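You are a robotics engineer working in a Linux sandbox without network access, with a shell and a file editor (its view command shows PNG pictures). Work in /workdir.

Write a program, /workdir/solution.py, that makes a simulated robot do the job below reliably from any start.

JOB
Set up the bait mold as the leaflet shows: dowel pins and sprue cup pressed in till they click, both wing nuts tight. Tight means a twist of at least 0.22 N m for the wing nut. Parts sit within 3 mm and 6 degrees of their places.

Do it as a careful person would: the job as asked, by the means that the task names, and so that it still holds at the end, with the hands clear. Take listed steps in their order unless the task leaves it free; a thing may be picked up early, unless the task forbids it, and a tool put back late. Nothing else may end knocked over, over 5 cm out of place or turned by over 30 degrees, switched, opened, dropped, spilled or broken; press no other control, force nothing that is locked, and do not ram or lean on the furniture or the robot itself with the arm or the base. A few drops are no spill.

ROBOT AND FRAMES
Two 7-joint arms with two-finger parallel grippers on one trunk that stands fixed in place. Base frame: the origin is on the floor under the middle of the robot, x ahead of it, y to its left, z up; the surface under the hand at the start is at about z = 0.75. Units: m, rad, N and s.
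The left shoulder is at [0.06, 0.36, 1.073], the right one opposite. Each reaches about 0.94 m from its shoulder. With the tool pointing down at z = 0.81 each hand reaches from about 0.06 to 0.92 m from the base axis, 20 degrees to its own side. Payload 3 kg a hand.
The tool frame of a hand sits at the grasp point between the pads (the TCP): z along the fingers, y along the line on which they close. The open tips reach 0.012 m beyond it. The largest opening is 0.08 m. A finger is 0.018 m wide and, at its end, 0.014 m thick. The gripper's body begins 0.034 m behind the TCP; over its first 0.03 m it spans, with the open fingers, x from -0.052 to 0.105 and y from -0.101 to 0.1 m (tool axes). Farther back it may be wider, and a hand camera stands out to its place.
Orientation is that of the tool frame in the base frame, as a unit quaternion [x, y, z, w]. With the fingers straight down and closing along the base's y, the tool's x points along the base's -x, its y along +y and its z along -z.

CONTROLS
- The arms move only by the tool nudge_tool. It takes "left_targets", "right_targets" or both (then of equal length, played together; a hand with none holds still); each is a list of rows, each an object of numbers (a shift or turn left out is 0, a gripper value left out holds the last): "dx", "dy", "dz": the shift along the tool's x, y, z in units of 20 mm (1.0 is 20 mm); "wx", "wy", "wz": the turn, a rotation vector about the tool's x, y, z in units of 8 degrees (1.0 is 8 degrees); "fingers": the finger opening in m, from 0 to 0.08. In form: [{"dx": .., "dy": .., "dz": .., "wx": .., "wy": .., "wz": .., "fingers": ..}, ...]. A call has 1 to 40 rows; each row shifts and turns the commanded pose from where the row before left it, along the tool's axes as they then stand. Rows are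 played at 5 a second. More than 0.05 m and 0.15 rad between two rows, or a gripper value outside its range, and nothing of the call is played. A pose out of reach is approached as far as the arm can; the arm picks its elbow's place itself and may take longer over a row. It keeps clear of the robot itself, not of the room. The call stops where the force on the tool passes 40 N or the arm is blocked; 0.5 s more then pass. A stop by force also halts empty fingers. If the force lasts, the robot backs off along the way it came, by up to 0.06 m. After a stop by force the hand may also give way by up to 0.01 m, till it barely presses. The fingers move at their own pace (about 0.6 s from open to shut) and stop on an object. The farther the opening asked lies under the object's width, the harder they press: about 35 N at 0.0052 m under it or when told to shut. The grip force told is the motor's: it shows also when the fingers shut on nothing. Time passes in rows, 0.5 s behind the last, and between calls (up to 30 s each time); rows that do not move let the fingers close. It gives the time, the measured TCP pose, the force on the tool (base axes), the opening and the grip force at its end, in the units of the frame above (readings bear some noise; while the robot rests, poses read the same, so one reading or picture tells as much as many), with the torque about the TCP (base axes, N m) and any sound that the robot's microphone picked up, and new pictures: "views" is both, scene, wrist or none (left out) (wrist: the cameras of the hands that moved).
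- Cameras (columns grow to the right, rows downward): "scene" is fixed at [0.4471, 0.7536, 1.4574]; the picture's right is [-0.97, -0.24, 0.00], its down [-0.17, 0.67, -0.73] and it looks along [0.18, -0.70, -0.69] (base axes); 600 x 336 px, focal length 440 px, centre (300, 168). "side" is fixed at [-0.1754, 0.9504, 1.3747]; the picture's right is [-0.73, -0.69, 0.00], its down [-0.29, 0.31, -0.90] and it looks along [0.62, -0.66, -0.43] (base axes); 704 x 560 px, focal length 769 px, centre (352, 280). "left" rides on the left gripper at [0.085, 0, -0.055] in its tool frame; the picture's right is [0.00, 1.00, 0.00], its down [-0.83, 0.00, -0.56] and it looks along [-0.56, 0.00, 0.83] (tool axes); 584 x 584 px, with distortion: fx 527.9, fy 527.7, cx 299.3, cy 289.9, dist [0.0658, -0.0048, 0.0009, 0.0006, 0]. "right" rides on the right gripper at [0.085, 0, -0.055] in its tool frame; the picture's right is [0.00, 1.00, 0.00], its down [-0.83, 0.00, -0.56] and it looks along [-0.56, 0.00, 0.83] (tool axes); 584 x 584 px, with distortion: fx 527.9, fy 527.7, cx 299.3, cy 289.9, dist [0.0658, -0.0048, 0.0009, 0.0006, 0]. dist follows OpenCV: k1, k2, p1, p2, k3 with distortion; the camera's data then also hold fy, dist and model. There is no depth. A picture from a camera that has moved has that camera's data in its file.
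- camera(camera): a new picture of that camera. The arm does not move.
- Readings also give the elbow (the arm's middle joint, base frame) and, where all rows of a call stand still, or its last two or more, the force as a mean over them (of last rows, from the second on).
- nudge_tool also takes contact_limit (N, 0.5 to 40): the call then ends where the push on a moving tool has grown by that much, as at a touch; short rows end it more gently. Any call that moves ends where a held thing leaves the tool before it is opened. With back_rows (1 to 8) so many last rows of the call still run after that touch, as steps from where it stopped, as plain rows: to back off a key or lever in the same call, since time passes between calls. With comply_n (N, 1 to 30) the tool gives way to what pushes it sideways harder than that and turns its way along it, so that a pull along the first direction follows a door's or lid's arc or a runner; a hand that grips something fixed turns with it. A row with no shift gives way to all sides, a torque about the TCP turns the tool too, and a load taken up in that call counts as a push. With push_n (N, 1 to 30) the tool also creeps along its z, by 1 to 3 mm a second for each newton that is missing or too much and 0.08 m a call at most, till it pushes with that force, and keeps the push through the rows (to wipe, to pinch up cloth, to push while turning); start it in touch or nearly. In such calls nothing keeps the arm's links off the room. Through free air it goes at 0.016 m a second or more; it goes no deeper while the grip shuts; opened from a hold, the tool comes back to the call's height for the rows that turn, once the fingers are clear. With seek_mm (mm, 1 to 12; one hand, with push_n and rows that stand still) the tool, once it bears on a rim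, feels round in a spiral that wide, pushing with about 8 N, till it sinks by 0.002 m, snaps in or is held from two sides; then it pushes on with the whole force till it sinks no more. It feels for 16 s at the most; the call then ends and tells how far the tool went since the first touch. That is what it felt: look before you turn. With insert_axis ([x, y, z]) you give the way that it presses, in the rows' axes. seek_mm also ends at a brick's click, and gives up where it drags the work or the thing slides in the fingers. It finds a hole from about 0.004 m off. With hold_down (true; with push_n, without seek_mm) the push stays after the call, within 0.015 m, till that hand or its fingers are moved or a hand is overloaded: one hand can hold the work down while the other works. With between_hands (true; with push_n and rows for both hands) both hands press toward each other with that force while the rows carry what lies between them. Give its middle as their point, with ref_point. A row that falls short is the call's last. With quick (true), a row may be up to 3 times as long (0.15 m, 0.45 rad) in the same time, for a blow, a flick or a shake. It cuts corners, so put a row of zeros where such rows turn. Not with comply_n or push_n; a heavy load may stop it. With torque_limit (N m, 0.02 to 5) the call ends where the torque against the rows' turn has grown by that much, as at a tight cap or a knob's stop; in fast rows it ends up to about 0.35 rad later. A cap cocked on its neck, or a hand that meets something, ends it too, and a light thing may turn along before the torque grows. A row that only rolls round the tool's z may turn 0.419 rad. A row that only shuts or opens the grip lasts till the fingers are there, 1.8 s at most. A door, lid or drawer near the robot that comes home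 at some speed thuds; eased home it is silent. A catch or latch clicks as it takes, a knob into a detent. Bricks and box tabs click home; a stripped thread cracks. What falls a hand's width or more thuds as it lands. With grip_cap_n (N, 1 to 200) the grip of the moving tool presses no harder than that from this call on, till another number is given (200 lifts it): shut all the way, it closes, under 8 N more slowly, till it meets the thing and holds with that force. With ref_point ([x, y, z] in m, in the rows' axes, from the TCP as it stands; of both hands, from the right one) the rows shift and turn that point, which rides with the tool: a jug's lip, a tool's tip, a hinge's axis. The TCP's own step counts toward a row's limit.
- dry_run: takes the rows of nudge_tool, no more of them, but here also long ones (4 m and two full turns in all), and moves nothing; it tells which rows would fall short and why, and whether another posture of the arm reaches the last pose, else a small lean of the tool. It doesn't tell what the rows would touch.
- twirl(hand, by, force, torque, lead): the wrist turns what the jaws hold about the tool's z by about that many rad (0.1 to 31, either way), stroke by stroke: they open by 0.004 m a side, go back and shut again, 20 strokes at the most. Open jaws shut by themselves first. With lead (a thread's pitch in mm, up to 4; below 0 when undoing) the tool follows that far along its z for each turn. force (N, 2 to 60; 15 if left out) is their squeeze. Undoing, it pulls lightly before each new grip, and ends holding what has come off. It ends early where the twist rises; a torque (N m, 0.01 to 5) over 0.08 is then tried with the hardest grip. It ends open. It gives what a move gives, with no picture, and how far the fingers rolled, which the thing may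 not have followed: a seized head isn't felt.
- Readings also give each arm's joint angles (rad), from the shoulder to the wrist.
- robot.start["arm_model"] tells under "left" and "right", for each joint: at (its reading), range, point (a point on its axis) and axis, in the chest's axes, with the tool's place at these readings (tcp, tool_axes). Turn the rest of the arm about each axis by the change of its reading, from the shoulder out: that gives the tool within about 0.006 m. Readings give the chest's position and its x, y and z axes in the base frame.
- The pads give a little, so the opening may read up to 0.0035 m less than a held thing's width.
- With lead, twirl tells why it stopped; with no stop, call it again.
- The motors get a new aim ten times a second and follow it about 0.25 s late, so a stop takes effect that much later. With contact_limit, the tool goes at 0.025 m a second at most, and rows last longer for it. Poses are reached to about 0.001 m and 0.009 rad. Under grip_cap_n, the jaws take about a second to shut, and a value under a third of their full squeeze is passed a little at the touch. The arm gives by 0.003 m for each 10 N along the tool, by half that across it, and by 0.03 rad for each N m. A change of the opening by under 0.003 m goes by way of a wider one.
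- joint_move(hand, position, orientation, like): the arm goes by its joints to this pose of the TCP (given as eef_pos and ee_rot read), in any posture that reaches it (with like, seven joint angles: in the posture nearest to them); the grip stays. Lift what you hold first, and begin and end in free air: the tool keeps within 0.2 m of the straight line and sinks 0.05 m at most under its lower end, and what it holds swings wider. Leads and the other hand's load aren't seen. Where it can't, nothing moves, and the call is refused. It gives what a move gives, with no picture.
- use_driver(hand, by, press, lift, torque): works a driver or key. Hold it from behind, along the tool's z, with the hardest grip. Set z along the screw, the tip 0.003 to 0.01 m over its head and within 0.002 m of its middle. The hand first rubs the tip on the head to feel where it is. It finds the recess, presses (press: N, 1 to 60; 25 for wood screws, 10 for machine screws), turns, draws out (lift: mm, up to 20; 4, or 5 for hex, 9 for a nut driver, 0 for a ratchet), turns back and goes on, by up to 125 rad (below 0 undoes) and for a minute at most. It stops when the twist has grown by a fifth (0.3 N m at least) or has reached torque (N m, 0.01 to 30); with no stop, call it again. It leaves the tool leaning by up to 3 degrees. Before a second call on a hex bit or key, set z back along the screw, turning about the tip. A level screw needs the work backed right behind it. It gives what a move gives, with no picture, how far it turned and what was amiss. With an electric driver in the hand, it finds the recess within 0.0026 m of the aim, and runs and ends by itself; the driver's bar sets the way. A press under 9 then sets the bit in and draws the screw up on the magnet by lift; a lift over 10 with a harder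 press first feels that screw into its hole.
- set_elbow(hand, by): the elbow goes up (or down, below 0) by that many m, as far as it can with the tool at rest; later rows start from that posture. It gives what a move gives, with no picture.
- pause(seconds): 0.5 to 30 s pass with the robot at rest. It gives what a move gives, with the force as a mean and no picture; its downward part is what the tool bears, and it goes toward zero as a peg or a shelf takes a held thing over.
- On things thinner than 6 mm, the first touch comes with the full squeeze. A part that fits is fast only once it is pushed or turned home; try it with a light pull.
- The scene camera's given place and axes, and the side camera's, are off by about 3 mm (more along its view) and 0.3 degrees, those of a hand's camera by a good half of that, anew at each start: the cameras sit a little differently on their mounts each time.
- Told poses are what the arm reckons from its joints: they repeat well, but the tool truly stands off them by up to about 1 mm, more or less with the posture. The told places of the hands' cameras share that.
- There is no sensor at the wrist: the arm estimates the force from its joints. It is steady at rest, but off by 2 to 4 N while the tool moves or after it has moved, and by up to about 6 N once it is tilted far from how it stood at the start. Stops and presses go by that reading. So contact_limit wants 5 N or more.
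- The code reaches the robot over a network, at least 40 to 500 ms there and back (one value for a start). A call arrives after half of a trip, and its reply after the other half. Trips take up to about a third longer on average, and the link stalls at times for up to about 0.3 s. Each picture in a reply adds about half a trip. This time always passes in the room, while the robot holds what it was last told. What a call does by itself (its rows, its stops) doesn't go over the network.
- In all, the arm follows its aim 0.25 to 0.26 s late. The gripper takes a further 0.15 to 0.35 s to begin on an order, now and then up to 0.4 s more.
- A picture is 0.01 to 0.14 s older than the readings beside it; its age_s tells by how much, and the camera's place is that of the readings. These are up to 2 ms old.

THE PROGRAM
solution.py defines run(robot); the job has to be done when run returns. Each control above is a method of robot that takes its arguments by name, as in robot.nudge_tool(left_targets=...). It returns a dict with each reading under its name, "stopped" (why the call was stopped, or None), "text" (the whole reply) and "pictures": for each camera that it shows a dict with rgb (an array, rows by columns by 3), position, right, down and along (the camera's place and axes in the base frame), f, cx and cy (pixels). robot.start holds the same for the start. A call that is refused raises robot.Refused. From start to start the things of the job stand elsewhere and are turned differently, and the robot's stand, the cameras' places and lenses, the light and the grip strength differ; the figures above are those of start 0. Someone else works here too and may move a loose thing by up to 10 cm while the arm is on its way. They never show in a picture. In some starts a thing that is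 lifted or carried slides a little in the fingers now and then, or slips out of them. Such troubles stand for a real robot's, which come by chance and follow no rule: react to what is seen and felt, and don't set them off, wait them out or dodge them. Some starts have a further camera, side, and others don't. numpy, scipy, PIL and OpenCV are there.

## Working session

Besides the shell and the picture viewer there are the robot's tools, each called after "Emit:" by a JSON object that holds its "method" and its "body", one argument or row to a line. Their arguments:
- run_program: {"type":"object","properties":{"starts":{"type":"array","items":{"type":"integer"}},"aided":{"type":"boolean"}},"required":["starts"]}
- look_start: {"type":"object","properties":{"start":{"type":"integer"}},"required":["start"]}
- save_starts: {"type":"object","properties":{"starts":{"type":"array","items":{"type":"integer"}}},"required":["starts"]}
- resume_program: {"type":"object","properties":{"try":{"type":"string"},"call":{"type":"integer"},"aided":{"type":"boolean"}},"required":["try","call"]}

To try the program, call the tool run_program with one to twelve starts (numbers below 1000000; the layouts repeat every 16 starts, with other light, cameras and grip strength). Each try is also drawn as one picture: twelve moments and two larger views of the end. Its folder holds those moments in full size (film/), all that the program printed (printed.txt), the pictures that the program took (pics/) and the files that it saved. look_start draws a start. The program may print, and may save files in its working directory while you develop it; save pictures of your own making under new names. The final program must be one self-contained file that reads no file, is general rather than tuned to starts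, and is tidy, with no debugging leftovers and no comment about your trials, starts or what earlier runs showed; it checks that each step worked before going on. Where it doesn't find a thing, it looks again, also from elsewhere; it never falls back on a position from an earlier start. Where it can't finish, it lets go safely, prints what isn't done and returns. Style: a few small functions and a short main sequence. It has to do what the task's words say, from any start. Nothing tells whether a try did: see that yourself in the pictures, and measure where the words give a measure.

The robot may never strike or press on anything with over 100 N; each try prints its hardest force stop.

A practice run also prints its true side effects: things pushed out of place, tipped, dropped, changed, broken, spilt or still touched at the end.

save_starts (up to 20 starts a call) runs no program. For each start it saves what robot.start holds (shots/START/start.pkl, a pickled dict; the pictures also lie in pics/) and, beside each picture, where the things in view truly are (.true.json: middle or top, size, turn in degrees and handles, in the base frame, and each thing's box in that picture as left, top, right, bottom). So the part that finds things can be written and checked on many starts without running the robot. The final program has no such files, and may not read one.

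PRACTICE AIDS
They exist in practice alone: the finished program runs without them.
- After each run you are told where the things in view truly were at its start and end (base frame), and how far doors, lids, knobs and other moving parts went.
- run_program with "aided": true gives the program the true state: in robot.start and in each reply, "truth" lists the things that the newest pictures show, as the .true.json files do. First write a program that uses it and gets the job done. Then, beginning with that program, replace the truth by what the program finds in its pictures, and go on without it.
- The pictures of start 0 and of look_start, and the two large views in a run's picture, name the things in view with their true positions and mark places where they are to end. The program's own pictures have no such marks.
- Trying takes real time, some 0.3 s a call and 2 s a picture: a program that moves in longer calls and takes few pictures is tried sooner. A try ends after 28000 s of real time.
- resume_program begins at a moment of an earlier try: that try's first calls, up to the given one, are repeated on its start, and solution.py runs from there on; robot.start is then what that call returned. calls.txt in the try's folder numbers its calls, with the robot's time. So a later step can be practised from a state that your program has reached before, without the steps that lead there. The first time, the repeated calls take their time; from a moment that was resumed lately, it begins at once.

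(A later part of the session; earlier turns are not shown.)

```bash
cd /workdir; cat dev/x_drop.py dev/dbg.py; ls runs/029_start109; tail -90 runs/029_start109/log.txt | cut -c1-220
```

```text
# ======== recovery test: the harness itself lets go of parts on their way
import random
RNG = random.Random()
DROP = dict(todo=None, seen=set())
def fall(arm):
    say('DROP', arm.load.kind.name, P(arm.pose @ arm.load.pose)); name = arm.load.kind.name
    load, arm.load = arm.load, None; g = arm.gap
    arm.grip(min(g + 10, 80)); arm.play([{}] * 3); arm.load = load
    if load.kind is MOLD_TOP: arm.load = None; arm.go(raised(arm.aim, 15)); arm.load = load
    raise Trouble('the %s slipped out of the fingers (test)' % name)
_put_in = put_in
def put_in(bench, arm, seat, goal):
    if seat not in DROP['seen']:
        DROP['seen'].add(seat)
        if RNG.random() < (1 if seat.kind in (WING_NUT, SPRUE_CUP) else CHANCE):
            hover = bench.mold @ raised(goal @ inv(arm.load.pose), seat.entry + 16)
            poses = arm.path([arm.aim, *bench.route(arm, hover)], 10, 4)
            k = int(len(poses) * RNG.random() ** 1.5 * (RNG.random() > .2))
            if k: arm.go(*poses[3:k:3], poses[k], step=30)
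            DROP['drag'] = seat.kind is not MOLD_TOP and RNG.random() < .4
            fall(arm)
    _put_in(bench, arm, seat, goal)
CHANCE = 0.5
def set_up(bench):
    RNG.seed(int(1000 * bench.mold[0, 3])); setbacks = collections.Counter(); skipped = []
    while seat := next((seat for seat in SEATS if seat not in bench.done), None):
        try:
            empty_hands(bench)
            install(bench, seat, whim=2 * setbacks[seat])
        except Trouble as trouble:
            print(f"{seat.name}: {trouble}"[:90])
            setbacks[seat] += 1 + 2 * ('to be found' in str(trouble) or 'handily' in str(trouble))
            if setbacks[seat] >= 5:
                print('SKIP', seat.name); say('SKIP'); bench.done.add(seat)
                if seat.kind is MOLD_TOP: return
_plan_for = plan_for
def plan_for(bench, part, seat, whim):
    if DROP.pop('drag', False): say('FORCED DRAG'); return None
    return _plan_for(bench, part, seat, whim)


# ======== dev wrapper
import pickle, time, traceback, sys
np.set_printoptions(suppress=True, linewidth=200, precision=1)
LOG = open('log.txt', 'w'); EV = []; G = dict(pic=0, call=0, truth={}, robot=None)
def say(*a): print('%6.1f c%-4d' % (G.get('clock', 0), G['call']), *a, file=LOG, flush=True)
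def yaw_(p): return np.degrees(np.arctan2(p[1, 0], p[0, 0]))
def P(p): return '%s t%.0f y%.0f' % (place(p), tilt(p[:3, 2]), yaw_(p))
def M(m): return 'm%.0f/%.2f' % (m.merit, m.share)
class Spy:
    def __init__(s, r): s.r = r; s.start = r.start; s.Refused = r.Refused
    def __getattr__(s, n):
        def f(**k):
            r = getattr(s.r, n)(**k); G['call'] += 1; G['clock'] = r.get('clock', G.get('clock', 0))
            if r.get('pictures'): G['pic'] += 1; G['truth'] = r.get('truth', [])
            for p in r.get('pictures', {}).values(): p['n'] = G['pic']
            h = 'left' if 'left_targets' in k else 'right'; o = {a: b for a, b in k.items() if 'targets' not in a and a != 'views'}
            if n == 'nudge_tool' and abs(k[h + '_targets'][0].get('wz', 0) - .75) < .02 and k[h + '_targets'][-1] == {} and len(k[h + '_targets']) == 4: o = 'step'
            if n == 'dry_run':
                if 'fall short' in r['text']: say('   dry', h, r['text'][:160].replace('\n', ' '))
            elif n == 'joint_move': say('   JOINT_MOVE', k['hand'], r[k['hand'] + '_joint angles'])
            elif 'out of reach' in r['text']: say('   SHORT', h, r[h + '_eef_pos'], r[h + '_joint angles'], [l[50:170] for l in r['text'].split('\n') if 'out of reach' in l])
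            elif r.get('stopped') or r.get('heard') or o:
                say('   ', h[0], o, 'z%.1f' % (1000 * r[h + '_eef_pos'][2]), 'F', r[h + '_force'], 'Tz', r[h + '_torque'][2], 'gap', r[h + '_finger_gap'], r.get('heard', ''), str(r.get('stopped') or '')[:70 if o else 200])
            return r
        return f
def wrap(owner, name, show):
    f = owner[name] if isinstance(owner, dict) else getattr(owner, name)
    def g(*a, **k):
        t = time.process_time(); r = f(*a, **k); s = show(r, *a, **k); t = time.process_time() - t
        if s is not None: say(name, s, '(%.0fs)' % t if t > 3 else '')
        return r
    owner.__setitem__(name, g) if isinstance(owner, dict) else setattr(owner, name, g)
NAMES = {id(globals()[n]): n for n in 'MOLD TOP PIN CUP NUT THICK_ROD THIN_ROD LEAFLET BOARD'.split()}
_vi = View.__init__
def vi(s, picture, arm=None): _vi(s, picture, arm); s.n = picture.get('n', 0)
View.__init__ = vi
def vs_truth(shape, pose):
    c = moved(pose, (shape.corners.min(0) + shape.corners.max(0)) / 2); T = [t for t in G['truth'] if 'centre' in t and 'board' not in t['name']]
    if not T: return ''
    t = min(T, key=lambda t: norm(np.array(t['centre']) * 1000 - c)); return 'vs %s %s t%.0f' % (t['name'][-6:], c - np.array(t['centre']) * 1000, t['tilt'])
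_fit = fit
def fit(shape, start, views, *a, **k):
    m = _fit(shape, start, views, *a, **k); G.setdefault('fits', []).append((m, shape, views, start)); G['fits'] = G['fits'][-60:]
    if len(a) and len(a[0]) == 6 and tuple(a[0][:3]) in ((1, 1, 0.15), (1, 1, 3)): say('check', keep('check', m))
    return m
def keep(tag, m=None, pose=None):
    for mm, shape, views, start in G['fits'][::-1]:
        if (m is None and pose is None) or mm is m or (pose is not None and abs(mm.pose - pose).max() < 1e-6):
            EV.append(dict(tag=tag, shape=NAMES[id(shape)], pose=mm.pose, start=start, merit=mm.merit, share=mm.share, views=[(v.n, v.arm.name, v.arm.mount, np.packbits(v.clear), v.arm.sag) for v in views]))
            return 'e%d %s %s d%s %s' % (len(EV) - 1, M(mm), P(mm.pose), step_between(start, mm.pose), vs_truth(shape, mm.pose))
    return 'no fit ' + M(best(f[0] for f in G['fits'][-5:]))
g = globals()
wrap(g, 'search', lambda r, w, v, gr: ''.join('\n        %s %s %s' % (k.name, M(m), P(m.pose)) for k, m in r) if v else None)
wrap(g, 'second_thoughts', lambda r, k, m, e, v, gr: k.name + ' %dv ' % len(v) + keep('st', r) if G.get('explored') else None)
wrap(g, 'mold_in', lambda r, *a: keep('mold_in', r))
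wrap(g, 'nut_on_stud', lambda r, b, *a: keep('nut', pose=b.mold @ r) + ' in mold ' + P(r))
wrap(g, 'measure_load', lambda r, b, arm, v: keep('load', pose=arm.pose @ arm.load.pose) + ' held %s steady %s slid %s' % (place(arm.load.pose), M(G['fits'][-6][0]), M(best(f[0] for f in G['fits'][-5:]))))
wrap(Bench, 'measure_mold', lambda r, *a: keep('mold'))
wrap(Bench, 'calibrate', lambda r, b, arm: arm.name + ' ' + keep('cal') + ' mount %s' % step_between(np.eye(4), arm.mount))
wrap(Bench, 'explore', lambda r, b: G.update(explored=1) or 'board %s leaflet %s' % (P(b.board), P(b.leaflet[0][1])))
wrap(g, 'choose', lambda r, b, part, *a, **k: '%s -> ' % part.kind.name + ('None' if r is None else '%s gap %.0f open %.0f pick lean %.0f head %.0f; put lean %.0f head %.0f goal %s' % (r.arm.name, r.grip.gap, r.opening, lean_of(part.pose @ r.grip.pose), heading_of(part.pose @ r.grip.pose), lean_of(r.goal @ r.grip.pose), heading_of(r.goal @ r.grip.pose), P(r.goal))))
_best = best
def best(ms):
    ms = list(ms); m = _best(ms)
    if sys._getframe(1).f_code.co_name == 'approach': say('refine', keep('refine', m))
    return m
wrap(g, 'plan_to_drag', lambda r, b, arm, part, w: '%s %s tool %s way %s' % (part.kind.name, P(part.pose), P(r[0]), r[1]))
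wrap(g, 'in_the_way', lambda r, *a: r and r.kind.name + ' ' + P(r.pose))
wrap(g, 'pick_up', lambda r, b, plan: 'gap %.1f' % plan.arm.gap)
wrap(g, 'line_up', lambda r, b, arm, goal, h: 'level %.1f off %s' % (r - np.mean(arm.biases, 0)[2] - arm.sag, step_between(arm.pose @ arm.load.pose, raised(b.mold @ goal, h))))
_install = install
def install(bench, seat, whim):
    say('=====', seat.name)
    try: _install(bench, seat, whim)
    except Trouble as e: say('TROUBLE', e); raise
_run = run
def run(robot):
    try: _run(Spy(robot))
    except Exception: print(traceback.format_exc()[-1500:])
    print('clock', G.get('clock'), 'calls', G['call'], 'pics', G['pic'], 'MB', __import__('resource').getrusage(0).ru_maxrss // 1024); pickle.dump(EV, open('ev.pkl', 'wb'))
calls.txt
ev.pkl
film
film.png
log.txt
pics
printed.txt
solution.py
 986.1 c424      l step z817.1 F [-4.7, 0.4, 1.5] Tz 0.67 gap 0.014  
 991.2 c427  measure_mold e92 m360/0.73 [539.2  50.3 785.7] t0 y0 d[ 0.4  0.  -0.2  0.3 -0.2  0. ] vs ld top [ 1.2  0.2 -0.7] t0 
 991.2 c427  nut_on_stud e93 m174/0.49 [531.1 -29.4 799.9] t0 y139 d[-0.2  0.3  0.3 -0.1 -0.   3.9] vs ng nut [ 1.1  0.6 -0.6] t0 in mold [ -8.2 -79.7  14.3] t0 y139 
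 991.2 c427  ===== left wing nut
1000.3 c429  second_thoughts wing nut 1v e94 m146/0.59 [ 423.7 -180.4  748.8] t0 y109 d[ 0.5 -0.2  0.   0.  -0.1  4.4] vs ng nut [-0.3  0.6 -1.7] t0 
1004.8 c430  second_thoughts wing nut 2v e95 m345/0.59 [ 423.2 -180.3  748.8] t1 y110 d[-0.  -0.1  0.   0.1  0.7  4.6] vs ng nut [-0.7  0.7 -1.7] t0 
1004.8 c432  choose wing nut -> right gap 38 open 56 pick lean 1 head 20; put lean 0 head 90 goal [531.2 130.3 807.2] t0 y-180 
1009.7 c433  refine e96 m201/0.63 [ 423.8 -180.2  748.8] t1 y109 d[ 0.6  0.1  0.  -0.1 -0.1  3.6] vs ng nut [-0.1  0.8 -1.7] t0
1014.0 c436      r {'contact_limit': 6} z776.4 F [-1.0, 0.9, 2.6] Tz 0.06 gap 0.0558  
1016.0 c437      r {'contact_limit': 6} z772.3 F [-1.4, 0.4, 2.8] Tz 0.1 gap 0.0558  stopped in row 8 (right hand): the force on the tool changed by as muc
1018.9 c439  pick_up gap 38.2 
1020.7 c440  DROP wing nut [459.3 -75.9 830.8] t0 y133
1023.0 c442  TROUBLE the wing nut slipped out of the fingers (test)
1025.2 c444  ===== left wing nut
1038.0 c447  search 
        wing nut m308/0.53 [468.1 -65.  767. ] t98 y176 (14s)
1038.0 c447  search  
1055.3 c448  second_thoughts wing nut 1v e97 m198/0.61 [468.6 -64.9 767.2] t98 y175 d[-2.   0.1  0.1  0.3  0.3 -3.2] vs ng nut [ 0.1  0.5 -1.3] t98 
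1059.8 c449  second_thoughts wing nut 2v e98 m375/0.58 [468.4 -64.8 767.2] t97 y175 d[-2.2  0.2  0.1  0.6  0.5 -3.2] vs ng nut [-0.1  0.6 -1.2] t98 
1059.8 c449  FORCED DRAG
1059.8 c449  plan_to_drag wing nut [468.4 -64.8 767.2] t97 y175 tool [469.2 -57.2 787.4] t180 y-120 way [-25.  -43.3   0. ] (5s)
1074.4 c455      r {'contact_limit': 6} z788.7 F [1.3, -0.5, 2.0] Tz 0.2 gap 0.0  stopped in row 14 (right hand): the force on the tool changed by as mu
1078.4 c456      r {'push_n': 6} z783.3 F [1.0, 0.6, 1.3] Tz 0.07 gap 0.0  
1093.0 c460  search 
        wing nut m298/0.54 [464.4 -75.1 758.8] t0 y162 (11s)
1093.0 c460  search  
1107.7 c461  second_thoughts wing nut 1v e99 m174/0.56 [464.6 -75.1 758.9] t0 y162 d[ 0.1 -0.   0.1  0.4 -0.3 -2.6] vs ng nut [-0.5  0.8 -1.6] t0 
1112.0 c462  second_thoughts wing nut 2v e100 m355/0.56 [464.5 -74.8 758.8] t0 y162 d[ 0.1  0.3  0.   0.3 -0.3 -2.6] vs ng nut [-0.6  1.1 -1.7] t0 
1112.0 c464  choose wing nut -> right gap 38 open 56 pick lean 0 head 72; put lean 0 head 90 goal [531.2 130.3 807.2] t0 y-180 
1115.8 c465  refine e101 m308/0.62 [464.6 -74.2 758.8] t0 y162 d[ 0.1  0.6 -0.  -0.   0.1 -4.2] vs ng nut [-0.5  1.7 -1.7] t0
1124.0 c473      r {'contact_limit': 6} z779.5 F [1.0, -1.6, 1.9] Tz 0.22 gap 0.0563  
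1126.4 c474      r {'contact_limit': 6} z772.3 F [0.5, -0.5, 3.3] Tz 0.1 gap 0.0563  stopped in row 9 (right hand): the force on the tool changed by as muc
1129.5 c476  pick_up gap 38.2 
1133.2 c477  measure_mold e102 m633/0.70 [537.8  50.6 785.9] t0 y-0 d[-1.4  0.3  0.3 -0.4 -0.3 -0.2] vs ld top [-0.3  0.7 -0.4] t0 
1133.2 c477  measure_load e103 m321/0.58 [532.  129.4 827.7] t1 y178 d[-0.1  0.3  0.5 -1.4  0.5 -1.9] vs ng nut [ 0.   0.7 -0.8] t2 held [ 1.   0.1 12.8] steady m321/0.58 slid m337/0.60 
1134.3 c478  line_up level 820.5 off [ 0.3 -0.   0.1 -0.  -0.   0. ] 
1136.6 c479      r {'contact_limit': 7} z819.8 F [-0.7, -2.0, 2.3] Tz 0.18 gap 0.0382  stopped in row 7 (right hand): the force on the tool changed by as muc
1141.1 c482  measure_mold e104 m396/0.75 [537.5  50.7 785.8] t0 y-0 d[-0.3  0.1 -0.2 -0.3 -0.3 -0. ] vs ld top [-0.6  0.8 -0.6] t0 
1141.1 c482  nut_on_stud e105 m215/0.54 [529.5 130.5 807. ] t0 y2 d[-0.2 -0.3 -0.8 -0.2  0.   2.3] vs ng nut [-0.5  0.5 -0.5] t0 in mold [-8.2 79.7 21.2] t0 y2 
1152.9 c491      r {'contact_limit': 6} z821.6 F [1.1, 1.0, 1.6] Tz 0.12 gap 0.05  
1158.8 c493      r {'torque_limit': 0.35} z820.6 F [-1.7, -0.1, 1.1] Tz 0.05 gap 0.0149  
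1168.2 c497      r {'torque_limit': 0.35} z820.6 F [0.4, 1.0, 0.9] Tz 0.11 gap 0.0148  
1178.2 c501      r {'torque_limit': 0.35} z818.9 F [0.2, 1.3, 0.8] Tz 0.03 gap 0.0151  
1188.1 c505      r {'torque_limit': 0.35} z818.6 F [0.7, 0.0, 0.6] Tz -0.03 gap 0.0149  
1198.3 c509      r {'torque_limit': 0.35} z819.1 F [0.2, -0.9, 2.7] Tz 0.13 gap 0.0148  
1208.7 c513      r {'torque_limit': 0.35} z817.8 F [0.1, 0.2, 0.4] Tz -0.02 gap 0.0149  
1219.0 c517      r {'torque_limit': 0.35} z817.0 F [0.5, 0.3, 0.7] Tz 0.13 gap 0.0149  
1229.6 c521      r {'torque_limit': 0.35} z816.3 F [-0.2, -1.4, 1.7] Tz 0.03 gap 0.0149  
1239.8 c525      r {'torque_limit': 0.35} z815.7 F [0.3, -2.5, 1.4] Tz -0.09 gap 0.0149  
1249.6 c529      r {'torque_limit': 0.35} z815.5 F [0.3, -0.5, -0.8] Tz -0.01 gap 0.0148  
1260.3 c533      r {'torque_limit': 0.35} z814.2 F [0.5, -0.2, 1.4] Tz 0.23 gap 0.0149  
1270.2 c537      r {'torque_limit': 0.35} z813.5 F [-0.9, -0.1, 2.7] Tz 0.03 gap 0.0149  
1277.2 c541      r {'torque_limit': 0.35} z815.3 F [-0.7, -0.6, 1.6] Tz 0.16 gap 0.0137  stopped in row 5 (right hand): the torque grew by the amount asked; th
1278.6 c542      r step z815.5 F [-0.2, -0.7, 1.5] Tz 0.42 gap 0.0139  
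1279.9 c543      r step z815.5 F [-0.1, -1.4, 2.5] Tz 0.43 gap 0.014  
1281.3 c544      r step z815.6 F [-0.7, 1.1, 0.8] Tz 0.44 gap 0.0142  
1282.7 c545      r step z815.6 F [0.1, -1.0, 2.5] Tz 0.7 gap 0.0142  
1284.0 c546      r step z815.6 F [0.7, -1.1, 1.0] Tz 0.74 gap 0.0146  
1288.1 c549  measure_mold e106 m386/0.74 [537.7  50.7 786. ] t0 y-0 d[ 0.2  0.   0.3 -0.3 -0.3 -0. ] vs ld top [-0.4  0.8 -0.3] t0 
1288.1 c549  nut_on_stud e107 m198/0.55 [529.7 130.8 799.3] t0 y138 d[-0.3  0.1 -0.8 -0.1  0.1  3.1] vs ng nut [-0.3  0.8 -1.2] t0 in mold [-8.3 80.1 13.2] t0 y138 
1288.1 c549  ===== sprue cup
1297.8 c551  second_thoughts sprue cup 1v e108 m226/0.79 [444.5 137.5 759. ] t0 y-1 d[ 0.5  0.2  0.2 -0.1 -0.1 -0.6] vs ue cup [ 0.5  0.6 -1. ] t0 
1302.1 c552  second_thoughts sprue cup 2v e109 m410/0.76 [444.7 137.5 758.7] t1 y-0 d[ 0.8  0.2 -0.1  0.5 -0.1 -0.4] vs ue cup [ 0.7  0.4 -1.3] t0 
1302.1 c554  choose sprue cup -> left gap 22 open 40 pick lean 1 head -45; put lean 0 head -30 goal [561.7  50.6 793. ] t0 y15 
1306.8 c555  refine e110 m238/0.65 [444.8 137.5 758.8] t0 y-1 d[ 0.  -0.   0.  -0.2  0.  -0.2] vs ue cup [ 0.7  0.4 -1.2] t0
1311.9 c559      l {'contact_limit': 6} z788.8 F [-3.3, -0.2, -0.4] Tz -0.02 gap 0.0401  
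1313.1 c560      l {'contact_limit': 6} z786.3 F [-3.4, 0.3, -1.1] Tz 0.03 gap 0.0401  
1315.4 c562  pick_up gap 20.3 
1317.5 c563  DROP sprue cup [538.3  51.1 830.6] t0 y15
1319.8 c565  TROUBLE the sprue cup slipped out of the fingers (test)
1322.2 c567  ===== sprue cup
1334.5 c570  search  (14s)
1334.5 c570  search 
        sprue cup m200/0.61 [541.3  49.7 808.9] t85 y84 (14s)
1365.4 c571  second_thoughts sprue cup 1v e111 m96/0.58 [541.1  49.3 808.9] t86 y84 d[-0.2 -0.4 -0.1  0.   0.5  4.2] vs ue cup [-0.   0.8  1. ] t86 
1369.7 c572  second_thoughts sprue cup 2v e112 m225/0.61 [541.3  49.5 808.9] t85 y84 d[ -0.   -0.1  -0.2  -0.   -0.2 -15.7] vs ue cup [0.2 1.1 1.1] t86 
1369.7 c574  choose sprue cup -> left gap 22 open 40 pick lean 50 head -6; put lean 35 head -120 goal [561.7  50.6 793. ] t0 y-30 
1375.5 c575  refine e113 m180/0.76 [541.9  49.1 808.9] t85 y84 d[ 0.6 -0.4  0.  -0.  -0.1 -0.4] vs ue cup [0.8 0.6 1.2] t86
1383.3 c583      l {'contact_limit': 6} z826.0 F [-2.5, -0.9, 1.0] Tz -0.01 gap 0.04  
1384.7 c584      l {'contact_limit': 6} z822.6 F [-3.4, 0.7, -1.1] Tz 0.02 gap 0.04  
1387.0 c586  pick_up gap 20.2 
1392.4 c587  measure_mold e114 m172/0.52 [539.3  48.3 786.2] t0 y-0 d[ 1.6 -2.4  0.2 -0.   0.2  0. ] vs ld top [ 1.3 -1.7 -0.2] t0 
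1392.4 c587  measure_load e115 m13/0.70 [561.5  50.1 815.6] t0 y-30 d[-0.2 -0.5  0.1 -0.1  0.3  0.3] vs ue cup [ 0.6  0.1 -0.4] t2 held [ 5.3  0.1 28. ] steady m13/0.70 slid m57/0.42 
1394.2 c589  line_up level 819.4 off [ 0.  -0.2 -0.2  0.1  0.1 -0.2] 
1396.0 c590      l {'contact_limit': 7} z825.7 F [-0.9, -1.7, 0.9] Tz -0.21 gap 0.0202  stopped in row 6 (left hand): the force on the tool changed by as much
1413.2 c591      l {'push_n': 9, 'seek_mm': 3, 'insert_axis': [0.572, -0.006, 0.821]} z821.4 F [-4.1, 0.1, 6.6] Tz 0.11 gap 0.02  
1414.3 c592      l {'contact_limit': 7} z820.2 F [-2.4, 2.1, 9.9] Tz -0.03 gap 0.02  
1420.5 c595  measure_mold e116 m-17/0.45 [539.   50.9 785.7] t0 y0 d[-0.3  2.6 -0.5 -0.1 -0.1  0.2] vs ld top [ 1.   1.  -0.6] t0 
1426.3 c598      l {'contact_limit': 15} z831.0 F [-1.9, 1.5, 1.3] Tz 0.03 gap 0.0  stopped in row 15 (left hand): the force on the tool changed by as muc
1428.8 c599      l {'contact_limit': 25} z830.9 F [-6.5, 1.6, 20.6] Tz -0.02 gap 0.0  
```

```bash
cd /workdir; cat runs/029_start109/printed.txt | tail -30; ls runs/029_start109/pics | tail -8; ls runs/029_start109/film; tail -12 runs/029_start109/calls.txt | cut -c1-250; cat mont.py; cat dev/ev.py
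```

```text
right dowel pin: the dowel pin slipped out of the fingers (test)
left thin core rod: the thin core rod slipped out of the fingers (test)
right thick core rod: the thick core rod slipped out of the fingers (test)
left thick core rod: the thick core rod slipped out of the fingers (test)
mold top: the mold top slipped out of the fingers (test)
right wing nut: the wing nut slipped out of the fingers (test)
left wing nut: the wing nut slipped out of the fingers (test)
sprue cup: the sprue cup slipped out of the fingers (test)
The mold is set up.
clock 1434.6 calls 601 pics 131 MB 335
627_left.json
627_left.png
630_left.json
630_left.png
643_left.json
643_left.png
651_left.json
651_left.png
00_0s.png
01_40s.png
02_113s.png
03_172s.png
04_238s.png
05_336s.png
06_468s.png
07_661s.png
08_915s.png
09_1070s.png
10_1252s.png
11_1435s.png
590 1396.0 s nudge_tool
591 1413.2 s nudge_tool
592 1414.3 s nudge_tool
593 1416.3 s nudge_tool
594 1417.7 s nudge_tool
595 1420.5 s nudge_tool
596 1421.8 s nudge_tool
597 1422.7 s nudge_tool
598 1426.3 s nudge_tool
599 1428.8 s nudge_tool
600 1430.2 s nudge_tool
601 1434.6 s nudge_tool
import sys,glob
from PIL import Image, ImageDraw
# usage: mont.py out cols scale files...
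out,cols,scale=sys.argv[1],int(sys.argv[2]),float(sys.argv[3]); fs=sys.argv[4:]
ims=[Image.open(f).convert('RGB') for f in fs]
w=int(max(i.width for i in ims)*scale); h=int(max(i.height for i in ims)*scale)
W=Image.new('RGB',(w*cols,h*((len(ims)+cols-1)//cols)))
for k,(im,f) in enumerate(zip(ims,fs)):
    im=im.resize((int(im.width*scale),int(im.height*scale)),Image.LANCZOS)
    ImageDraw.Draw(im).text((3,3),f.replace('runs/','').replace('pics/',''),fill=(255,255,0))
    W.paste(im,((k%cols)*w,(k//cols)*h))
W.save(out)
import pickle,glob,sys,time,types,json,os
exec(open('/workdir/final.py').read())
np.set_printoptions(suppress=True,linewidth=200,precision=2)
src=open('/workdir/dev/off.py').read(); exec(src[src.index('def crop'):src.index('def ready')])
os.path.exists('/workdir/v/a.png') and os.remove('/workdir/v/a.png')
def rundir(r): return '/workdir/runs/%03d_start%s'%(int(r.split('_')[0]),r.split('_')[1])
def pic(r,n,name):
    f=sorted(x for x in glob.glob(rundir(r)+'/pics/*.png') if not os.path.basename(x).startswith('000'))[n-1]
    p=json.load(open(f[:-4]+'.json')); p['rgb']=cv2.imread(f)[:,:,::-1]; return p
def event(r,i):
    e=dict(pickle.load(open(rundir(r)+'/ev.pkl','rb'))[i]); V=[]
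    for n,name,mount,clear,*sag in e['views']:
        v=View(pic(r,n,name),types.SimpleNamespace(mount=mount,name=name,sag=(sag+[0])[0])); v.clear=np.unpackbits(clear)[:584*584].reshape(584,584); V.append(v)
    e['V']=V; e['S']=globals()[e['shape']]; e['tool']=V[-1].told@inv(LENS); return e
def shown(e,v=None,size=400,pose=None,half=None,g=.6):
    pose=e['pose'] if pose is None else pose; S=e['S']; c=moved(pose,(S.corners.min(0)+S.corners.max(0))/2)
    return crop(v or e['V'][-1],c,half or np.ptp(S.corners,axis=0).max()*.75,size,[(S,pose)],g)
if __name__=='__main__' and len(sys.argv)>2 and sys.argv[0].endswith('ev.py'):
    ims=[]
    for a in sys.argv[1:]:
        if '_' in a: r=a; continue
        e=event(r,int(a.rstrip('aw')))
        for v in (e['V'] if 'a' in a else e['V'][-1:]):
            if 'w' in a:
                im=(255*(v.rgb/255)**.6*(.5+.5*v.clear[...,None])).astype(np.uint8)
                for u in v.outline(e['S'],e['pose'],2000)[1]: cv2.circle(im,tuple(np.clip(np.round(u),-9,999).astype(int)),1,(255,0,255),-1)
                im=cv2.resize(im,(400,400),interpolation=cv2.INTER_AREA)
            else: im=shown(e,v)
            cv2.putText(im,r+' e'+a,(3,14),0,.5,(255,255,0)); ims.append(im)
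    sheet(ims,min(4,len(ims)))
```

```bash
cd /workdir; cat dev/p1b.py dev/p2.py
```

```text
# ---------------------------------------------------------------- the things

UP, DOWN = (0, 0, 1), (0, 0, -1)


def hole(x, y, z, radius, facing=UP):
    return circle(x, y, z, radius), facing


def wing(side):
    profile = [(7.7, 2.5), (13.3, 4.6), (18.9, 12), (19.4, 14.3), (18.5, 19), (16.5, 21), (11.5, 20), (6.5, 10.8)]
    return np.array([(side * x, y, z) for x, z in profile for y in (-1.75, 1.75)])


def rod(collar, shaft):
    """A core rod along x, with the middle of its handle at the origin."""
    tip = 69.3
    sections = [((7.6, -10.5), (7.6, 10.8)), ((collar, 20.2), (collar, 24)),
                ((shaft, 10.5), (shaft, tip - shaft), (0.7 * shaft, tip - 0.3 * shaft), (0.2 * shaft, tip))]
    return Shape([moved(turn(y=90), lathe(*section)) for section in sections], spacing=2)


def groove(xs, ys):
    return box(xs, ys, (0,))[[0, 1, 3, 2, 0]], UP


DOWELS, STUDS, SPRUE = ((23, -80), (23, 80)), ((-8, -80), (-8, 80)), (24, 0)
STUD_PAIR = Shape([lathe((3.9, 0), (3.9, 26), x=x, y=y) for x, y in STUDS])
MOLD = Shape([box((-34.8, 34.8), (-94.8, 94.8), (-19, 0))] + STUD_PAIR.solids,
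             [hole(x, y, 0, 4.9) for x, y in DOWELS] + [groove((26.9, 31.2), (-54, 54))]
             + [(box((-19, 16), (y + side * half,), (0,)), UP)
                for y, half in ((-51, 7.2), (-17, 5.7), (17, 5.7), (51, 7.2)) for side in (-1, 1)], spacing=3)
TOP = Shape([box((-34.8, 34.8), (-94.8, 94.8), (0, 14)), box((-14.5, -1.8), (-24.8, 24.8), (14, 35.3))],
            [hole(x, y, 14, 4.9) for x, y in DOWELS] + [hole(x, y, 14, 4.4) for x, y in STUDS]
            + [hole(*SPRUE, 14, 5.9)], spacing=3)
PIN = Shape([lathe((3.85, -12.5), (4.85, -11.5), (4.85, 11.5), (3.85, 12.5))])
CUP = Shape([lathe((5.8, 0), (5.8, 10)), lathe((9.8, 10), (11.5, 28))], [hole(0, 0, 28, 3.9)])
NUT = Shape([lathe((8.4, 0), (6.85, 11)), wing(1), wing(-1)], [hole(0, 0, 11, 4.25), hole(0, 0, 0, 4.25, DOWN)])
THICK_ROD, THIN_ROD = rod(8.2, 5.5), rod(6.8, 4)
ROD_HANDLE = Shape(THIN_ROD.solids[:1])
LEAFLET = Shape([np.vstack([box((0, 193), (-210, 210), (0,)), box((193,), (-210, 210), (265,))])], spacing=10)


def blocks(*sizes):
    """Blocks that stand on the work board, each as (x, y, half length, half width, top)."""
    return Shape([box((x - long, x + long), (y - wide, y + wide), (-26, top)) for x, y, long, wide, top in sizes],
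                 spacing=10)


# The work board and what is fixed to it, in the frame that the mold has at its place on the board.
TABLE_LEVEL, BOARD_LEVEL = -36.3, -26.3
BOARD = Shape([box((-100, 190), (-310, 310), (TABLE_LEVEL, BOARD_LEVEL))], spacing=10)
PLATE = blocks((3.5, 0, 44, 112, -18.5))
PADS = blocks((-50, -235, 10, 10, -18), (-50, -180, 10, 10, -18), (105, -190, 10, 10, -17),
              (20, -255, 2.5, 2.5, -20.5), (20, -185, 2.5, 2.5, -20.5))
# The rods' near rail is drawn thin where it passes between their handles and collars.
RACKS = blocks((140, -68, 40, 3, -18), (140, 68, 40, 3, -18), (-13, 212, 1.2, 90, -14.3), (30, 212, 4, 90, -14.3),
               *[(-13, y, 4, 6, -14.3) for y in (128, 296)],
               *[(x, y, 4, 12.5, -11.3) for x in (-13, 30) for y in (168, 212, 256)])


def fingers(closed, opened):
    """The room that the fingers take up between two openings, in the tool frame."""
    finger = np.vstack([box((-9, 9), (closed / 2, opened / 2 + 14), (12,)),
                        box((-11, 11), (closed / 2, opened / 2 + 27), (-34,))])
    return Shape([finger, finger * [1, -1, 1]], spacing=50)


# The gripper's body, its camera and the wrist, with some room to spare.
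WRIST = Shape([box((-34, 34), (-107, 107), (-110, -30)), box((-56, 0), (-33, 33), (-90, -45)),
               box((0, 117), (-33, 33), (-92, -48)), lathe((62, -96), (62, -290))], spacing=50)


@functools.cache
def hand_points(closed, opened):
    fine = WRIST.skin(6)
    return np.vstack([fingers(closed, opened).skin(3.5), fine[fine[:, 2] > -60], WRIST.skin(13)])


# ---------------------------------------------------------------- seeing

class View:
    """A picture without distortion. An arm's picture follows that arm's calibration."""

    def __init__(self, picture, arm=None):
        self.arm = arm
        self.focal = np.array([picture["f"], picture.get("fy", picture["f"])])
        self.centre = np.array([picture["cx"], picture["cy"]])
        self.told = shift(*1000 * np.array(picture["position"]))
        axes = np.transpose([picture["right"], picture["down"], picture["along"]])
        self.told[:3, :3] = Rotation.from_matrix(axes).as_matrix()
        matrix = np.vstack([np.c_[np.diag(self.focal), self.centre], [0, 0, 1]])
        dist = np.array(picture.get("dist", np.zeros(5)), float)
        rgb = picture["rgb"].astype(np.float32)
        self.rgb = cv2.GaussianBlur(cv2.undistort(rgb, matrix, dist), (0, 0), 0.7)
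        whole = (cv2.undistort(np.ones(rgb.shape[:2], np.float32), matrix, dist) > 0.99).astype(np.uint8)
        self.clear = cv2.erode(whole, np.ones((7, 7)), borderValue=0)
        self.edges = self.edge_field()

    def edge_field(self):
        """Per pixel, how surely an edge runs there (0 to 1), as a vector at twice its normal's angle."""
        fine, coarse = (cv2.GaussianBlur(self.rgb, (0, 0), width) for width in (0.8, 3))
        gx, gy, cx, cy = (cv2.Sobel(image, -1, i, 1 - i) / 8 for image in (fine, coarse) for i in (1, 0))
        xx, yy, xy = (gx * gx).sum(2), (gy * gy).sum(2), (gx * gy).sum(2)
        grain = GRAIN * np.percentile(xx + yy, 25) + (TEXTURE * (fine.sum(2) + 30)) ** 2
        crisp = np.clip(3 - 3.2 * (gx * cx + gy * cy).sum(2) / (xx + yy + 1e-6), 0, 1)  # shadows are soft
        return np.dstack([xx - yy, 2 * xy]) * (crisp / (xx + yy + grain))[..., None]

    @property
    def pose(self):
        return shift(z=self.arm.sag) @ self.told @ self.arm.mount if self.arm else self.told

    def project(self, points, shifts=None):
        """The points' pixels; with shifts, one set of them for each."""
        pose = self.pose
        seen = np.moveaxis((points - place(pose)) @ pose[:3, :3], -1, 0)
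        if shifts is not None:
            seen = [along + offsets[:, None] for along, offsets in zip(seen, (shifts @ pose[:3, :3]).T)]
        depth = np.maximum(seen[2], 5)
        return np.stack([seen[i] / depth * self.focal[i] + self.centre[i] for i in (0, 1)], -1)

    def zoom(self, point):
        """Pixels for each mm at a point."""
        return self.focal[0] / norm(point - place(self.pose))

    def sample(self, image, pixels):
        flat = pixels.reshape(len(pixels), -1, 2).astype(np.float32)
        return cv2.remap(image, flat, None, cv2.INTER_LINEAR).reshape(pixels.shape[:-1] + image.shape[2:])

    def shows(self, points):
        return self.sample(self.clear, self.project(points)) > 0

    def cover(self, shape, pose, margin=3):
        """A picture that is 1 where the shape shows, or within the margin of it."""
        covered = np.zeros_like(self.clear)
        for solid in shape.solids:
            cv2.fillConvexPoly(covered, cv2.convexHull(self.project(moved(pose, solid)).astype(np.int32)), 1)
        return cv2.dilate(covered, np.ones((2 * margin + 1,) * 2))

    def trace(self, shape, pose, margin=4):
        """A picture that is 1 along the shape's edges."""
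        traced = np.zeros_like(self.clear)
        points, runs = shape.outline(moved(inv(pose), place(self.pose)))
        ends = self.project(moved(pose, np.stack([points - runs / 2, points + runs / 2], 1)))
        return cv2.polylines(traced, list(ends.astype(np.int32)), False, 1, 2 * margin + 1)

    def outline(self, shape, pose, most=400):
        """The shape's edge in this picture: its points, their pixels, normals and lengths in pixels."""
        points, runs = shape.outline(moved(inv(pose), place(self.pose)))
        every = len(points) // most + 1
        points, runs = moved(pose, points[::every]), runs[::every] @ pose[:3, :3].T
        pixels = self.project(points)
        runs = self.project(points + runs / 2) - self.project(points - runs / 2)
        lengths = norm(runs, axis=1) + 1e-9
        return points, pixels, runs[:, ::-1] * [1, -1] / lengths[:, None], lengths * every

    def without(self, covered):
        """This view with the covered pixels left out."""
        view = copy.copy(self)
        view.clear = self.clear * (covered == 0)
        return view

    @functools.lru_cache(12)
    def blurred(self, width):
        field = cv2.GaussianBlur(self.edges * self.clear[..., None], (0, 0), width) * max(1, width / 2)
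        return np.dstack([field, self.clear]).astype(np.float32, copy=False)

    def agreement(self, pixels, normals, lengths, width=1.5):
        """For each set of pixels, how much edge with these normals lies at or near them."""
        weights = np.c_[doubled(normals), np.full(len(normals), -0.15)] * lengths[:, None]
        return np.einsum("ijk,jk->i", self.sample(self.blurred(width), pixels), weights.astype(np.float32))

    def nearest_edges(self, pixels, normals, reach):
        """How far along each normal the picture has an edge, and how surely."""
        steps = np.arange(-reach - 1, reach + 1.1, 0.5)
        line = pixels[:, None] + steps[:, None] * normals[:, None]
        sideways = normals[:, None, ::-1] * [1, -1]
        colours = sum(self.sample(self.rgb, line + side * sideways) for side in (-1.5, 0, 1.5)) / 3
        slopes = norm(colours[:, 2:] - colours[:, :-2], axis=2)
        peaks = (slopes[:, 1:-1] > slopes[:, :-2]) & (slopes[:, 1:-1] >= slopes[:, 2:])
        sure = np.maximum((self.sample(self.edges, line[:, 2:-2]) * doubled(normals)[:, None]).sum(2), 0)
        merit = peaks * sure * slopes[:, 1:-1] ** 0.3 * np.exp(-(steps[2:-2] / reach) ** 2)
        rows, best = np.arange(len(pixels)), merit.argmax(1)
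        before, peak, after = (slopes[rows, best + i] for i in range(3))
        between = 0.25 * (after - before) / np.maximum(2 * peak - before - after, 1e-6)
        return steps[best + 2] + np.clip(between, -0.25, 0.25), (peaks * sure)[rows, best]

    def misfit(self, shape, pose, reach):
        """For each piece of the shape's edge: how far it lies off the picture's, how surely, its length,
        its normal, whether it is in sight, and how a step of the pose would move it."""
        points, pixels, normals, lengths = self.outline(shape, pose)
        slide = np.zeros(2)
        if reach > 5:
            slides = square_grid(reach, 2)
            slide = slides[self.agreement(pixels + slides[:, None], normals, lengths).argmax()]
        off, sure = self.nearest_edges(pixels + slide, normals, min(reach, 5))
        clear = self.sample(self.clear, pixels + slide)
        camera = self.pose
        depth = (points - place(camera)) @ camera[:3, 2]
        push = np.c_[normals * self.focal, -((pixels - self.centre) * normals).sum(1)] @ camera[:3, :3].T
        push /= np.maximum(depth, 5)[:, None]
        rate = np.c_[push, np.radians(np.cross(points - place(pose), push))]
        return off + normals @ slide, sure * clear, lengths, normals, clear, rate


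GRAIN, TEXTURE = 10, 0.008


def square_grid(reach, step):
    steps = step * np.arange(-(reach // step), reach // step + 1)
    return np.stack(np.meshgrid(steps, steps), -1).reshape(-1, 2)


def doubled(normals):
    return np.c_[normals[:, 0] ** 2 - normals[:, 1] ** 2, 2 * normals[:, 0] * normals[:, 1]]


def step_map(pose, origin):
    """The matrix that turns a step in a pose's own axes into one about an origin, in base axes."""
    axes = pose[:3, :3]
    lever = np.radians(np.cross(axes.T, origin - place(pose)).T)
    return np.block([[axes, lever], [np.zeros((3, 3)), axes]])


# merit: the length of edge, in pixels, that the pictures bear out beyond chance and in all directions
# share: the part of the edge in sight that they bear out
Match = collections.namedtuple("Match", "pose merit share")


def fit(shape, start, views, slack, reaches=(6, 4, 2.5, 2), axes=np.eye(4), sway=0.4, unseen=0.07, calibrate=None):
    """The pose at which the shape's edges best lie on the pictures' edges.

    slack tells how far the start may be off along and about the given axes, and sway how far each
    camera may be off its told place. unseen is the merit lost for each pixel of edge that is out of
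    sight. With calibrate (an arm), that arm's camera mount is fitted too.
    """
    count = len(views)
    sways = np.outer(np.broadcast_to(sway, count), [1, 1, 1, 0.2, 0.2, 0.2])
    stiffness = np.r_[slack, 1.7, 1.7, 1.7, 0.2, 0.2, 0.2, sways.ravel()] ** -2.0
    frame, state = np.kron(np.eye(2), axes[:3, :3]), np.zeros(12 + 6 * count)
    pose = start
    for reach in reaches:
        found = [view.misfit(shape, stepped(pose, own), reach) for view, own in zip(views, state[12:].reshape(-1, 6))]
        off, sure, lengths, normals, clear, rate = (np.concatenate(column) for column in zip(*found))
        owner = np.repeat(np.arange(count), [len(each[0]) for each in found])
        rates = np.zeros((len(off), len(state)))
        for i, view in enumerate(views):
            mount = -step_map(view.pose, place(pose)) * bool(calibrate)
            rates[owner == i] = rate[owner == i] @ np.c_[frame, mount, np.kron(np.eye(count)[i], np.eye(6))]
        step, spread = np.zeros(len(state)), 0.25 * min(reach, 5)
        for width in np.geomspace(reach, spread, 5):
            weights = sure * np.minimum(lengths, 12) / 8 / (1 + ((off - rates @ step) / width) ** 2)
            pull = rates.T * weights / spread ** 2
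            step = np.linalg.solve(pull @ rates + np.diag(stiffness), pull @ off - stiffness * state)
        state += step
        pose = stepped(start, frame @ state[:6])
        if calibrate:
            calibrate.mount = stepped(np.eye(4), state[6:12])
    borne = sure * np.exp(-((off - rates @ step) / 1.2) ** 2)
    evidence = np.where(clear, lengths * (borne - 0.2), -unseen * np.minimum(lengths, 3))
    weak, strong = np.linalg.eigvalsh([(normals.T * evidence * (owner == i)) @ normals for i in range(count)]).T
    merit = 2 * np.where(weak > 0, np.sqrt(abs(weak * strong)), weak).sum()
    return Match(pose, merit, borne @ lengths / max(clear @ lengths, 1))


class Relief:
    """The height of whatever stands at each spot around the mold."""
    CELL, CELLS = 2, (480, 620)

    def __init__(self, mold, level=TABLE_LEVEL):
        self.origin = place(mold)[:2] - [380, 620]
        self.front = place(mold)[0] - 195  # nothing is looked for beyond the table's front edge
        self.heights = np.full(self.CELLS, place(mold)[2] + level, np.float32)

    def cells(self, points):
        return np.clip(np.rint((points[..., :2] - self.origin) / self.CELL).astype(int), 0, np.subtract(self.CELLS, 1))

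    def spots(self):
        return np.moveaxis(np.indices(self.CELLS), 0, -1) * self.CELL + self.origin

    def at(self, points):
        cells = self.cells(points)
        return self.heights[cells[..., 0], cells[..., 1]]

    def plus(self, things):
        relief = copy.copy(self)
        relief.heights = self.heights.copy()
        for shape, pose in things:
            back = inv(pose)
            for solid, planes in zip(shape.solids, shape.planes):
                cells = self.cells(moved(pose, solid))
                window = tuple(slice(low, high + 1) for low, high in zip(cells.min(0), cells.max(0)))
                spots = np.moveaxis(np.mgrid[window], 0, -1) * self.CELL + self.origin
                enter, leave = crossing(planes, moved(back, np.insert(spots, 2, 2000, -1)), -back[:3, 2])
                relief.heights[window] = np.maximum(relief.heights[window], np.where(enter < leave, 2000 - enter, 0))
        return relief

    def widened(self, margin):
        relief = copy.copy(self)
        disc = cv2.getStructuringElement(cv2.MORPH_ELLIPSE, (2 * round(margin / self.CELL) + 1,) * 2)
        relief.heights = cv2.dilate(self.heights, disc)
        return relief


def scan(shape, turns, spots, views, ground, blur):
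    """For each turn of the shape, where among the spots (x, y) it best rests on the ground; best first."""
    found = []
    for turned in turns:
        low = moved(turned, shape.points[::len(shape.points) // 150 + 1])
        low = low[low[:, 2] < low[:, 2].min() + 11]
        places = np.c_[spots, (ground.at(spots[:, None] + low[:, :2]) - low[:, 2]).max(1)]
        middle = places.mean(0)
        scores = np.zeros(len(spots))
        for view in views:
            points, _, normals, lengths = view.outline(shape, shift(*middle) @ turned, most=60)
            width = 1.25 ** round(np.log(np.clip(blur * view.zoom(middle), 1.2, 12)) / np.log(1.25))
            scores += view.agreement(view.project(points, places - middle), normals, lengths, width)
        found.append((scores.max(), shift(*places[scores.argmax()]) @ turned))
    return sorted(found, key=lambda each: -each[0])
```

```bash
cd /workdir; python3 dev/ev.py 29_109 114w 115w 116w 113w; cp v/a.png v/b.png; ls runs/029_start109/*.png; python3 -c "
from PIL import Image
im=Image.open('runs/029_start109/film.png'); print(im.size)"
```

```text
runs/029_start109/film.png
(1280, 1000)
```

View /workdir/v/b.png

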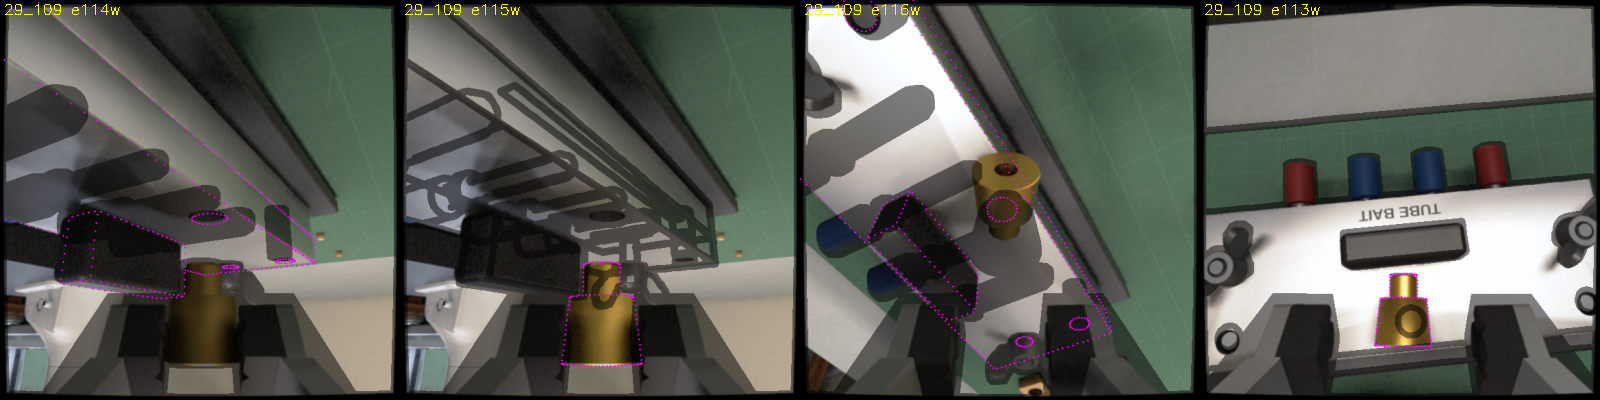

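```bash
cd /workdir; for s in 114 25; do echo == $s; grep -nE "=====|DROP|TROUBLE|SHORT|JOINT_MOVE|plan_to_drag|passed its limit|FORCED|SKIP" runs/029_start$s/log.txt | cut -c1-260; done
```

```text
== 114
17:  82.0 c19   ===== right dowel pin
25: 150.1 c33   DROP dowel pin [ 793.5 -142.5  819.4] t0 y10
26: 153.3 c35   TROUBLE the dowel pin slipped out of the fingers (test)
27: 156.4 c37   ===== right dowel pin
44: 244.2 c72   ===== left dowel pin
52: 273.3 c85   DROP dowel pin [ 758.1 -243.1  801.6] t0 y2
53: 276.6 c87   TROUBLE the dowel pin slipped out of the fingers (test)
54: 279.7 c89   ===== left dowel pin
71: 362.0 c119  ===== right thin core rod
91: 456.8 c156  DROP thin core rod [589.5  33.9 829.6] t0 y-0
92: 460.3 c158  TROUBLE the thin core rod slipped out of the fingers (test)
93: 463.4 c160  ===== right thin core rod
99: 491.5 c165  FORCED DRAG
100: 491.5 c165  plan_to_drag thin core rod [588.1  19.4 793.3] t4 y12 tool [612.9  24.9 812.1] t180 y90 way [-21.7  12.5   0. ] (5s)
130: 655.7 c222  TROUBLE the right thin core rod does not go in
132: 668.9 c227  ===== right thin core rod
158: 795.2 c271  TROUBLE the right thin core rod does not go in
160: 808.5 c276  ===== right thin core rod
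176: 878.7 c306  ===== left thin core rod
195: 990.6 c332  DROP thin core rod [537.1  19.4 796.6] t7 y11
196: 994.4 c334  TROUBLE the thin core rod slipped out of the fingers (test)
197: 997.5 c336  ===== left thin core rod
211:1073.9 c364  TROUBLE the right hand does not get to its place
213:1085.1 c369  ===== left thin core rod
227:1142.8 c397  TROUBLE the right thin core rod does not lie in its groove
228:1142.8 c397  ===== right thin core rod
253:1246.6 c441  ===== left thin core rod
257:1249.3 c442  ===== right thick core rod
265:1293.3 c460  DROP thick core rod [561.6  19.  827.3] t0 y-0
266:1296.5 c462  TROUBLE the thick core rod slipped out of the fingers (test)
267:1299.7 c464  ===== right thick core rod
272:1328.0 c469  FORCED DRAG
273:1328.0 c469  plan_to_drag thick core rod [609.7 282.8 777.8] t1 y0 tool [634.4 283.2 798.5] t180 y120 way [-25.   0.   0.] 
290:1421.5 c509      l {'push_n': 9, 'seek_mm': 3, 'insert_axis': [-0.006, 0.004, 1.0]} z806.8 F [0.3, 0.3, 1.3] Tz 0.0 gap 0.0136  stopped in row 10 (left hand): the force on the tool passed its limit 
302:1476.3 c533      l {'push_n': 9, 'seek_mm': 3, 'insert_axis': [0.002, -0.004, 1.0]} z806.2 F [0.2, -0.3, 2.4] Tz 0.06 gap 0.0136  stopped in row 10 (left hand): the force on the tool passed its limit 
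304:1479.2 c535  TROUBLE the right thick core rod does not go in
306:1492.5 c540  ===== right thick core rod
330:1587.8 c582  ===== left thick core rod
355:1741.4 c606  TROUBLE no thick core rod is to be found
356:1741.4 c606  ===== left thick core rod
381:1912.7 c630  TROUBLE no thick core rod is to be found
382:1912.7 c630  SKIP
383:1912.7 c630  ===== mold top
395:1970.0 c643  DROP mold top [778.4  49.2 821.7] t1 y0
396:1974.4 c646  TROUBLE the mold top slipped out of the fingers (test)
397:1977.7 c648  ===== mold top
418:2078.2 c680  ===== right wing nut
426:2114.2 c697  DROP wing nut [567.8 -31.9 828. ] t0 y15
427:2117.4 c699  TROUBLE the wing nut slipped out of the fingers (test)
428:2120.7 c701  ===== right wing nut
435:2154.8 c706  FORCED DRAG
436:2154.8 c706  plan_to_drag wing nut [568.4 -31.  760.4] t0 y15 tool [567.9 -30.9 793.2] t180 y90 way [-12.5 -21.7   0. ] (4s)
476:2404.5 c804  ===== left wing nut
484:2439.5 c820  DROP wing nut [ 662.8 -113.9  831.3] t0 y16
485:2442.7 c822  TROUBLE the wing nut slipped out of the fingers (test)
486:2446.0 c824  ===== left wing nut
492:2478.2 c829  FORCED DRAG
493:2478.2 c829  plan_to_drag wing nut [ 662.9 -113.8  760.3] t0 y16 tool [ 662.4 -113.7  793. ] t180 y-90 way [21.7 12.5  0. ] (4s)
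532:2729.2 c924  ===== sprue cup
540:2768.1 c941  DROP sprue cup [727.1 185.1 790.4] t0 y1
541:2771.3 c943  TROUBLE the sprue cup slipped out of the fingers (test)
542:2774.3 c945  ===== sprue cup
== 25
17:  73.6 c19   ===== right dowel pin
31: 155.9 c47   ===== left dowel pin
45: 211.4 c75   ===== right thin core rod
53: 242.0 c86   DROP thin core rod [557.  146.3 805.1] t1 y-0
54: 244.6 c88   TROUBLE the thin core rod slipped out of the fingers (test)
55: 247.2 c90   ===== right thin core rod
72: 307.0 c118  ===== left thin core rod
87: 351.4 c140  ===== right thick core rod
103: 398.4 c164  ===== left thick core rod
111: 427.2 c175  DROP thick core rod [545.1 117.4 829.6] t1 y-0
112: 429.7 c177  TROUBLE the thick core rod slipped out of the fingers (test)
113: 432.3 c179  ===== left thick core rod
142: 593.1 c206  TROUBLE no thick core rod is to be found
143: 593.1 c206  ===== left thick core rod
168: 765.0 c230  TROUBLE no thick core rod is to be found
169: 765.0 c230  SKIP
170: 765.0 c230  ===== mold top
173: 803.6 c232  FORCED DRAG
174: 803.6 c232  plan_to_drag mold top [726.6   0.1 767.6] t1 y-0 tool [725.3   0.1 814.9] t180 y120 way [12.5 21.7  0. ] 
191: 871.9 c258  DROP mold top [685.2   7.7 821.9] t1 y-1
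192: 875.4 c261  TROUBLE the mold top slipped out of the fingers (test)
193: 877.9 c263  ===== mold top
212: 955.0 c294  ===== right wing nut
220: 984.8 c306  DROP wing nut [ 580.7 -139.1  823.3] t1 y64
221: 987.6 c308  TROUBLE the wing nut slipped out of the fingers (test)
222: 990.2 c310  ===== right wing nut
258:1204.0 c403  ===== left wing nut
266:1232.7 c419  DROP wing nut [ 674.8 -260.9  831.3] t1 y69
267:1235.3 c421  TROUBLE the wing nut slipped out of the fingers (test)
268:1237.8 c423  ===== left wing nut
274:1268.4 c428  FORCED DRAG
275:1268.4 c428  plan_to_drag wing nut [ 674.7 -261.7  759.2] t0 y70 tool [ 674.3 -262.   792.2] t180 y180 way [21.7 12.5  0. ] (4s)
314:1499.9 c535  ===== sprue cup
322:1528.5 c552  DROP sprue cup [ 655.9 -132.   817. ] t0 y-4
323:1531.0 c554  TROUBLE the sprue cup slipped out of the fingers (test)
324:1534.2 c556  ===== sprue cup
```

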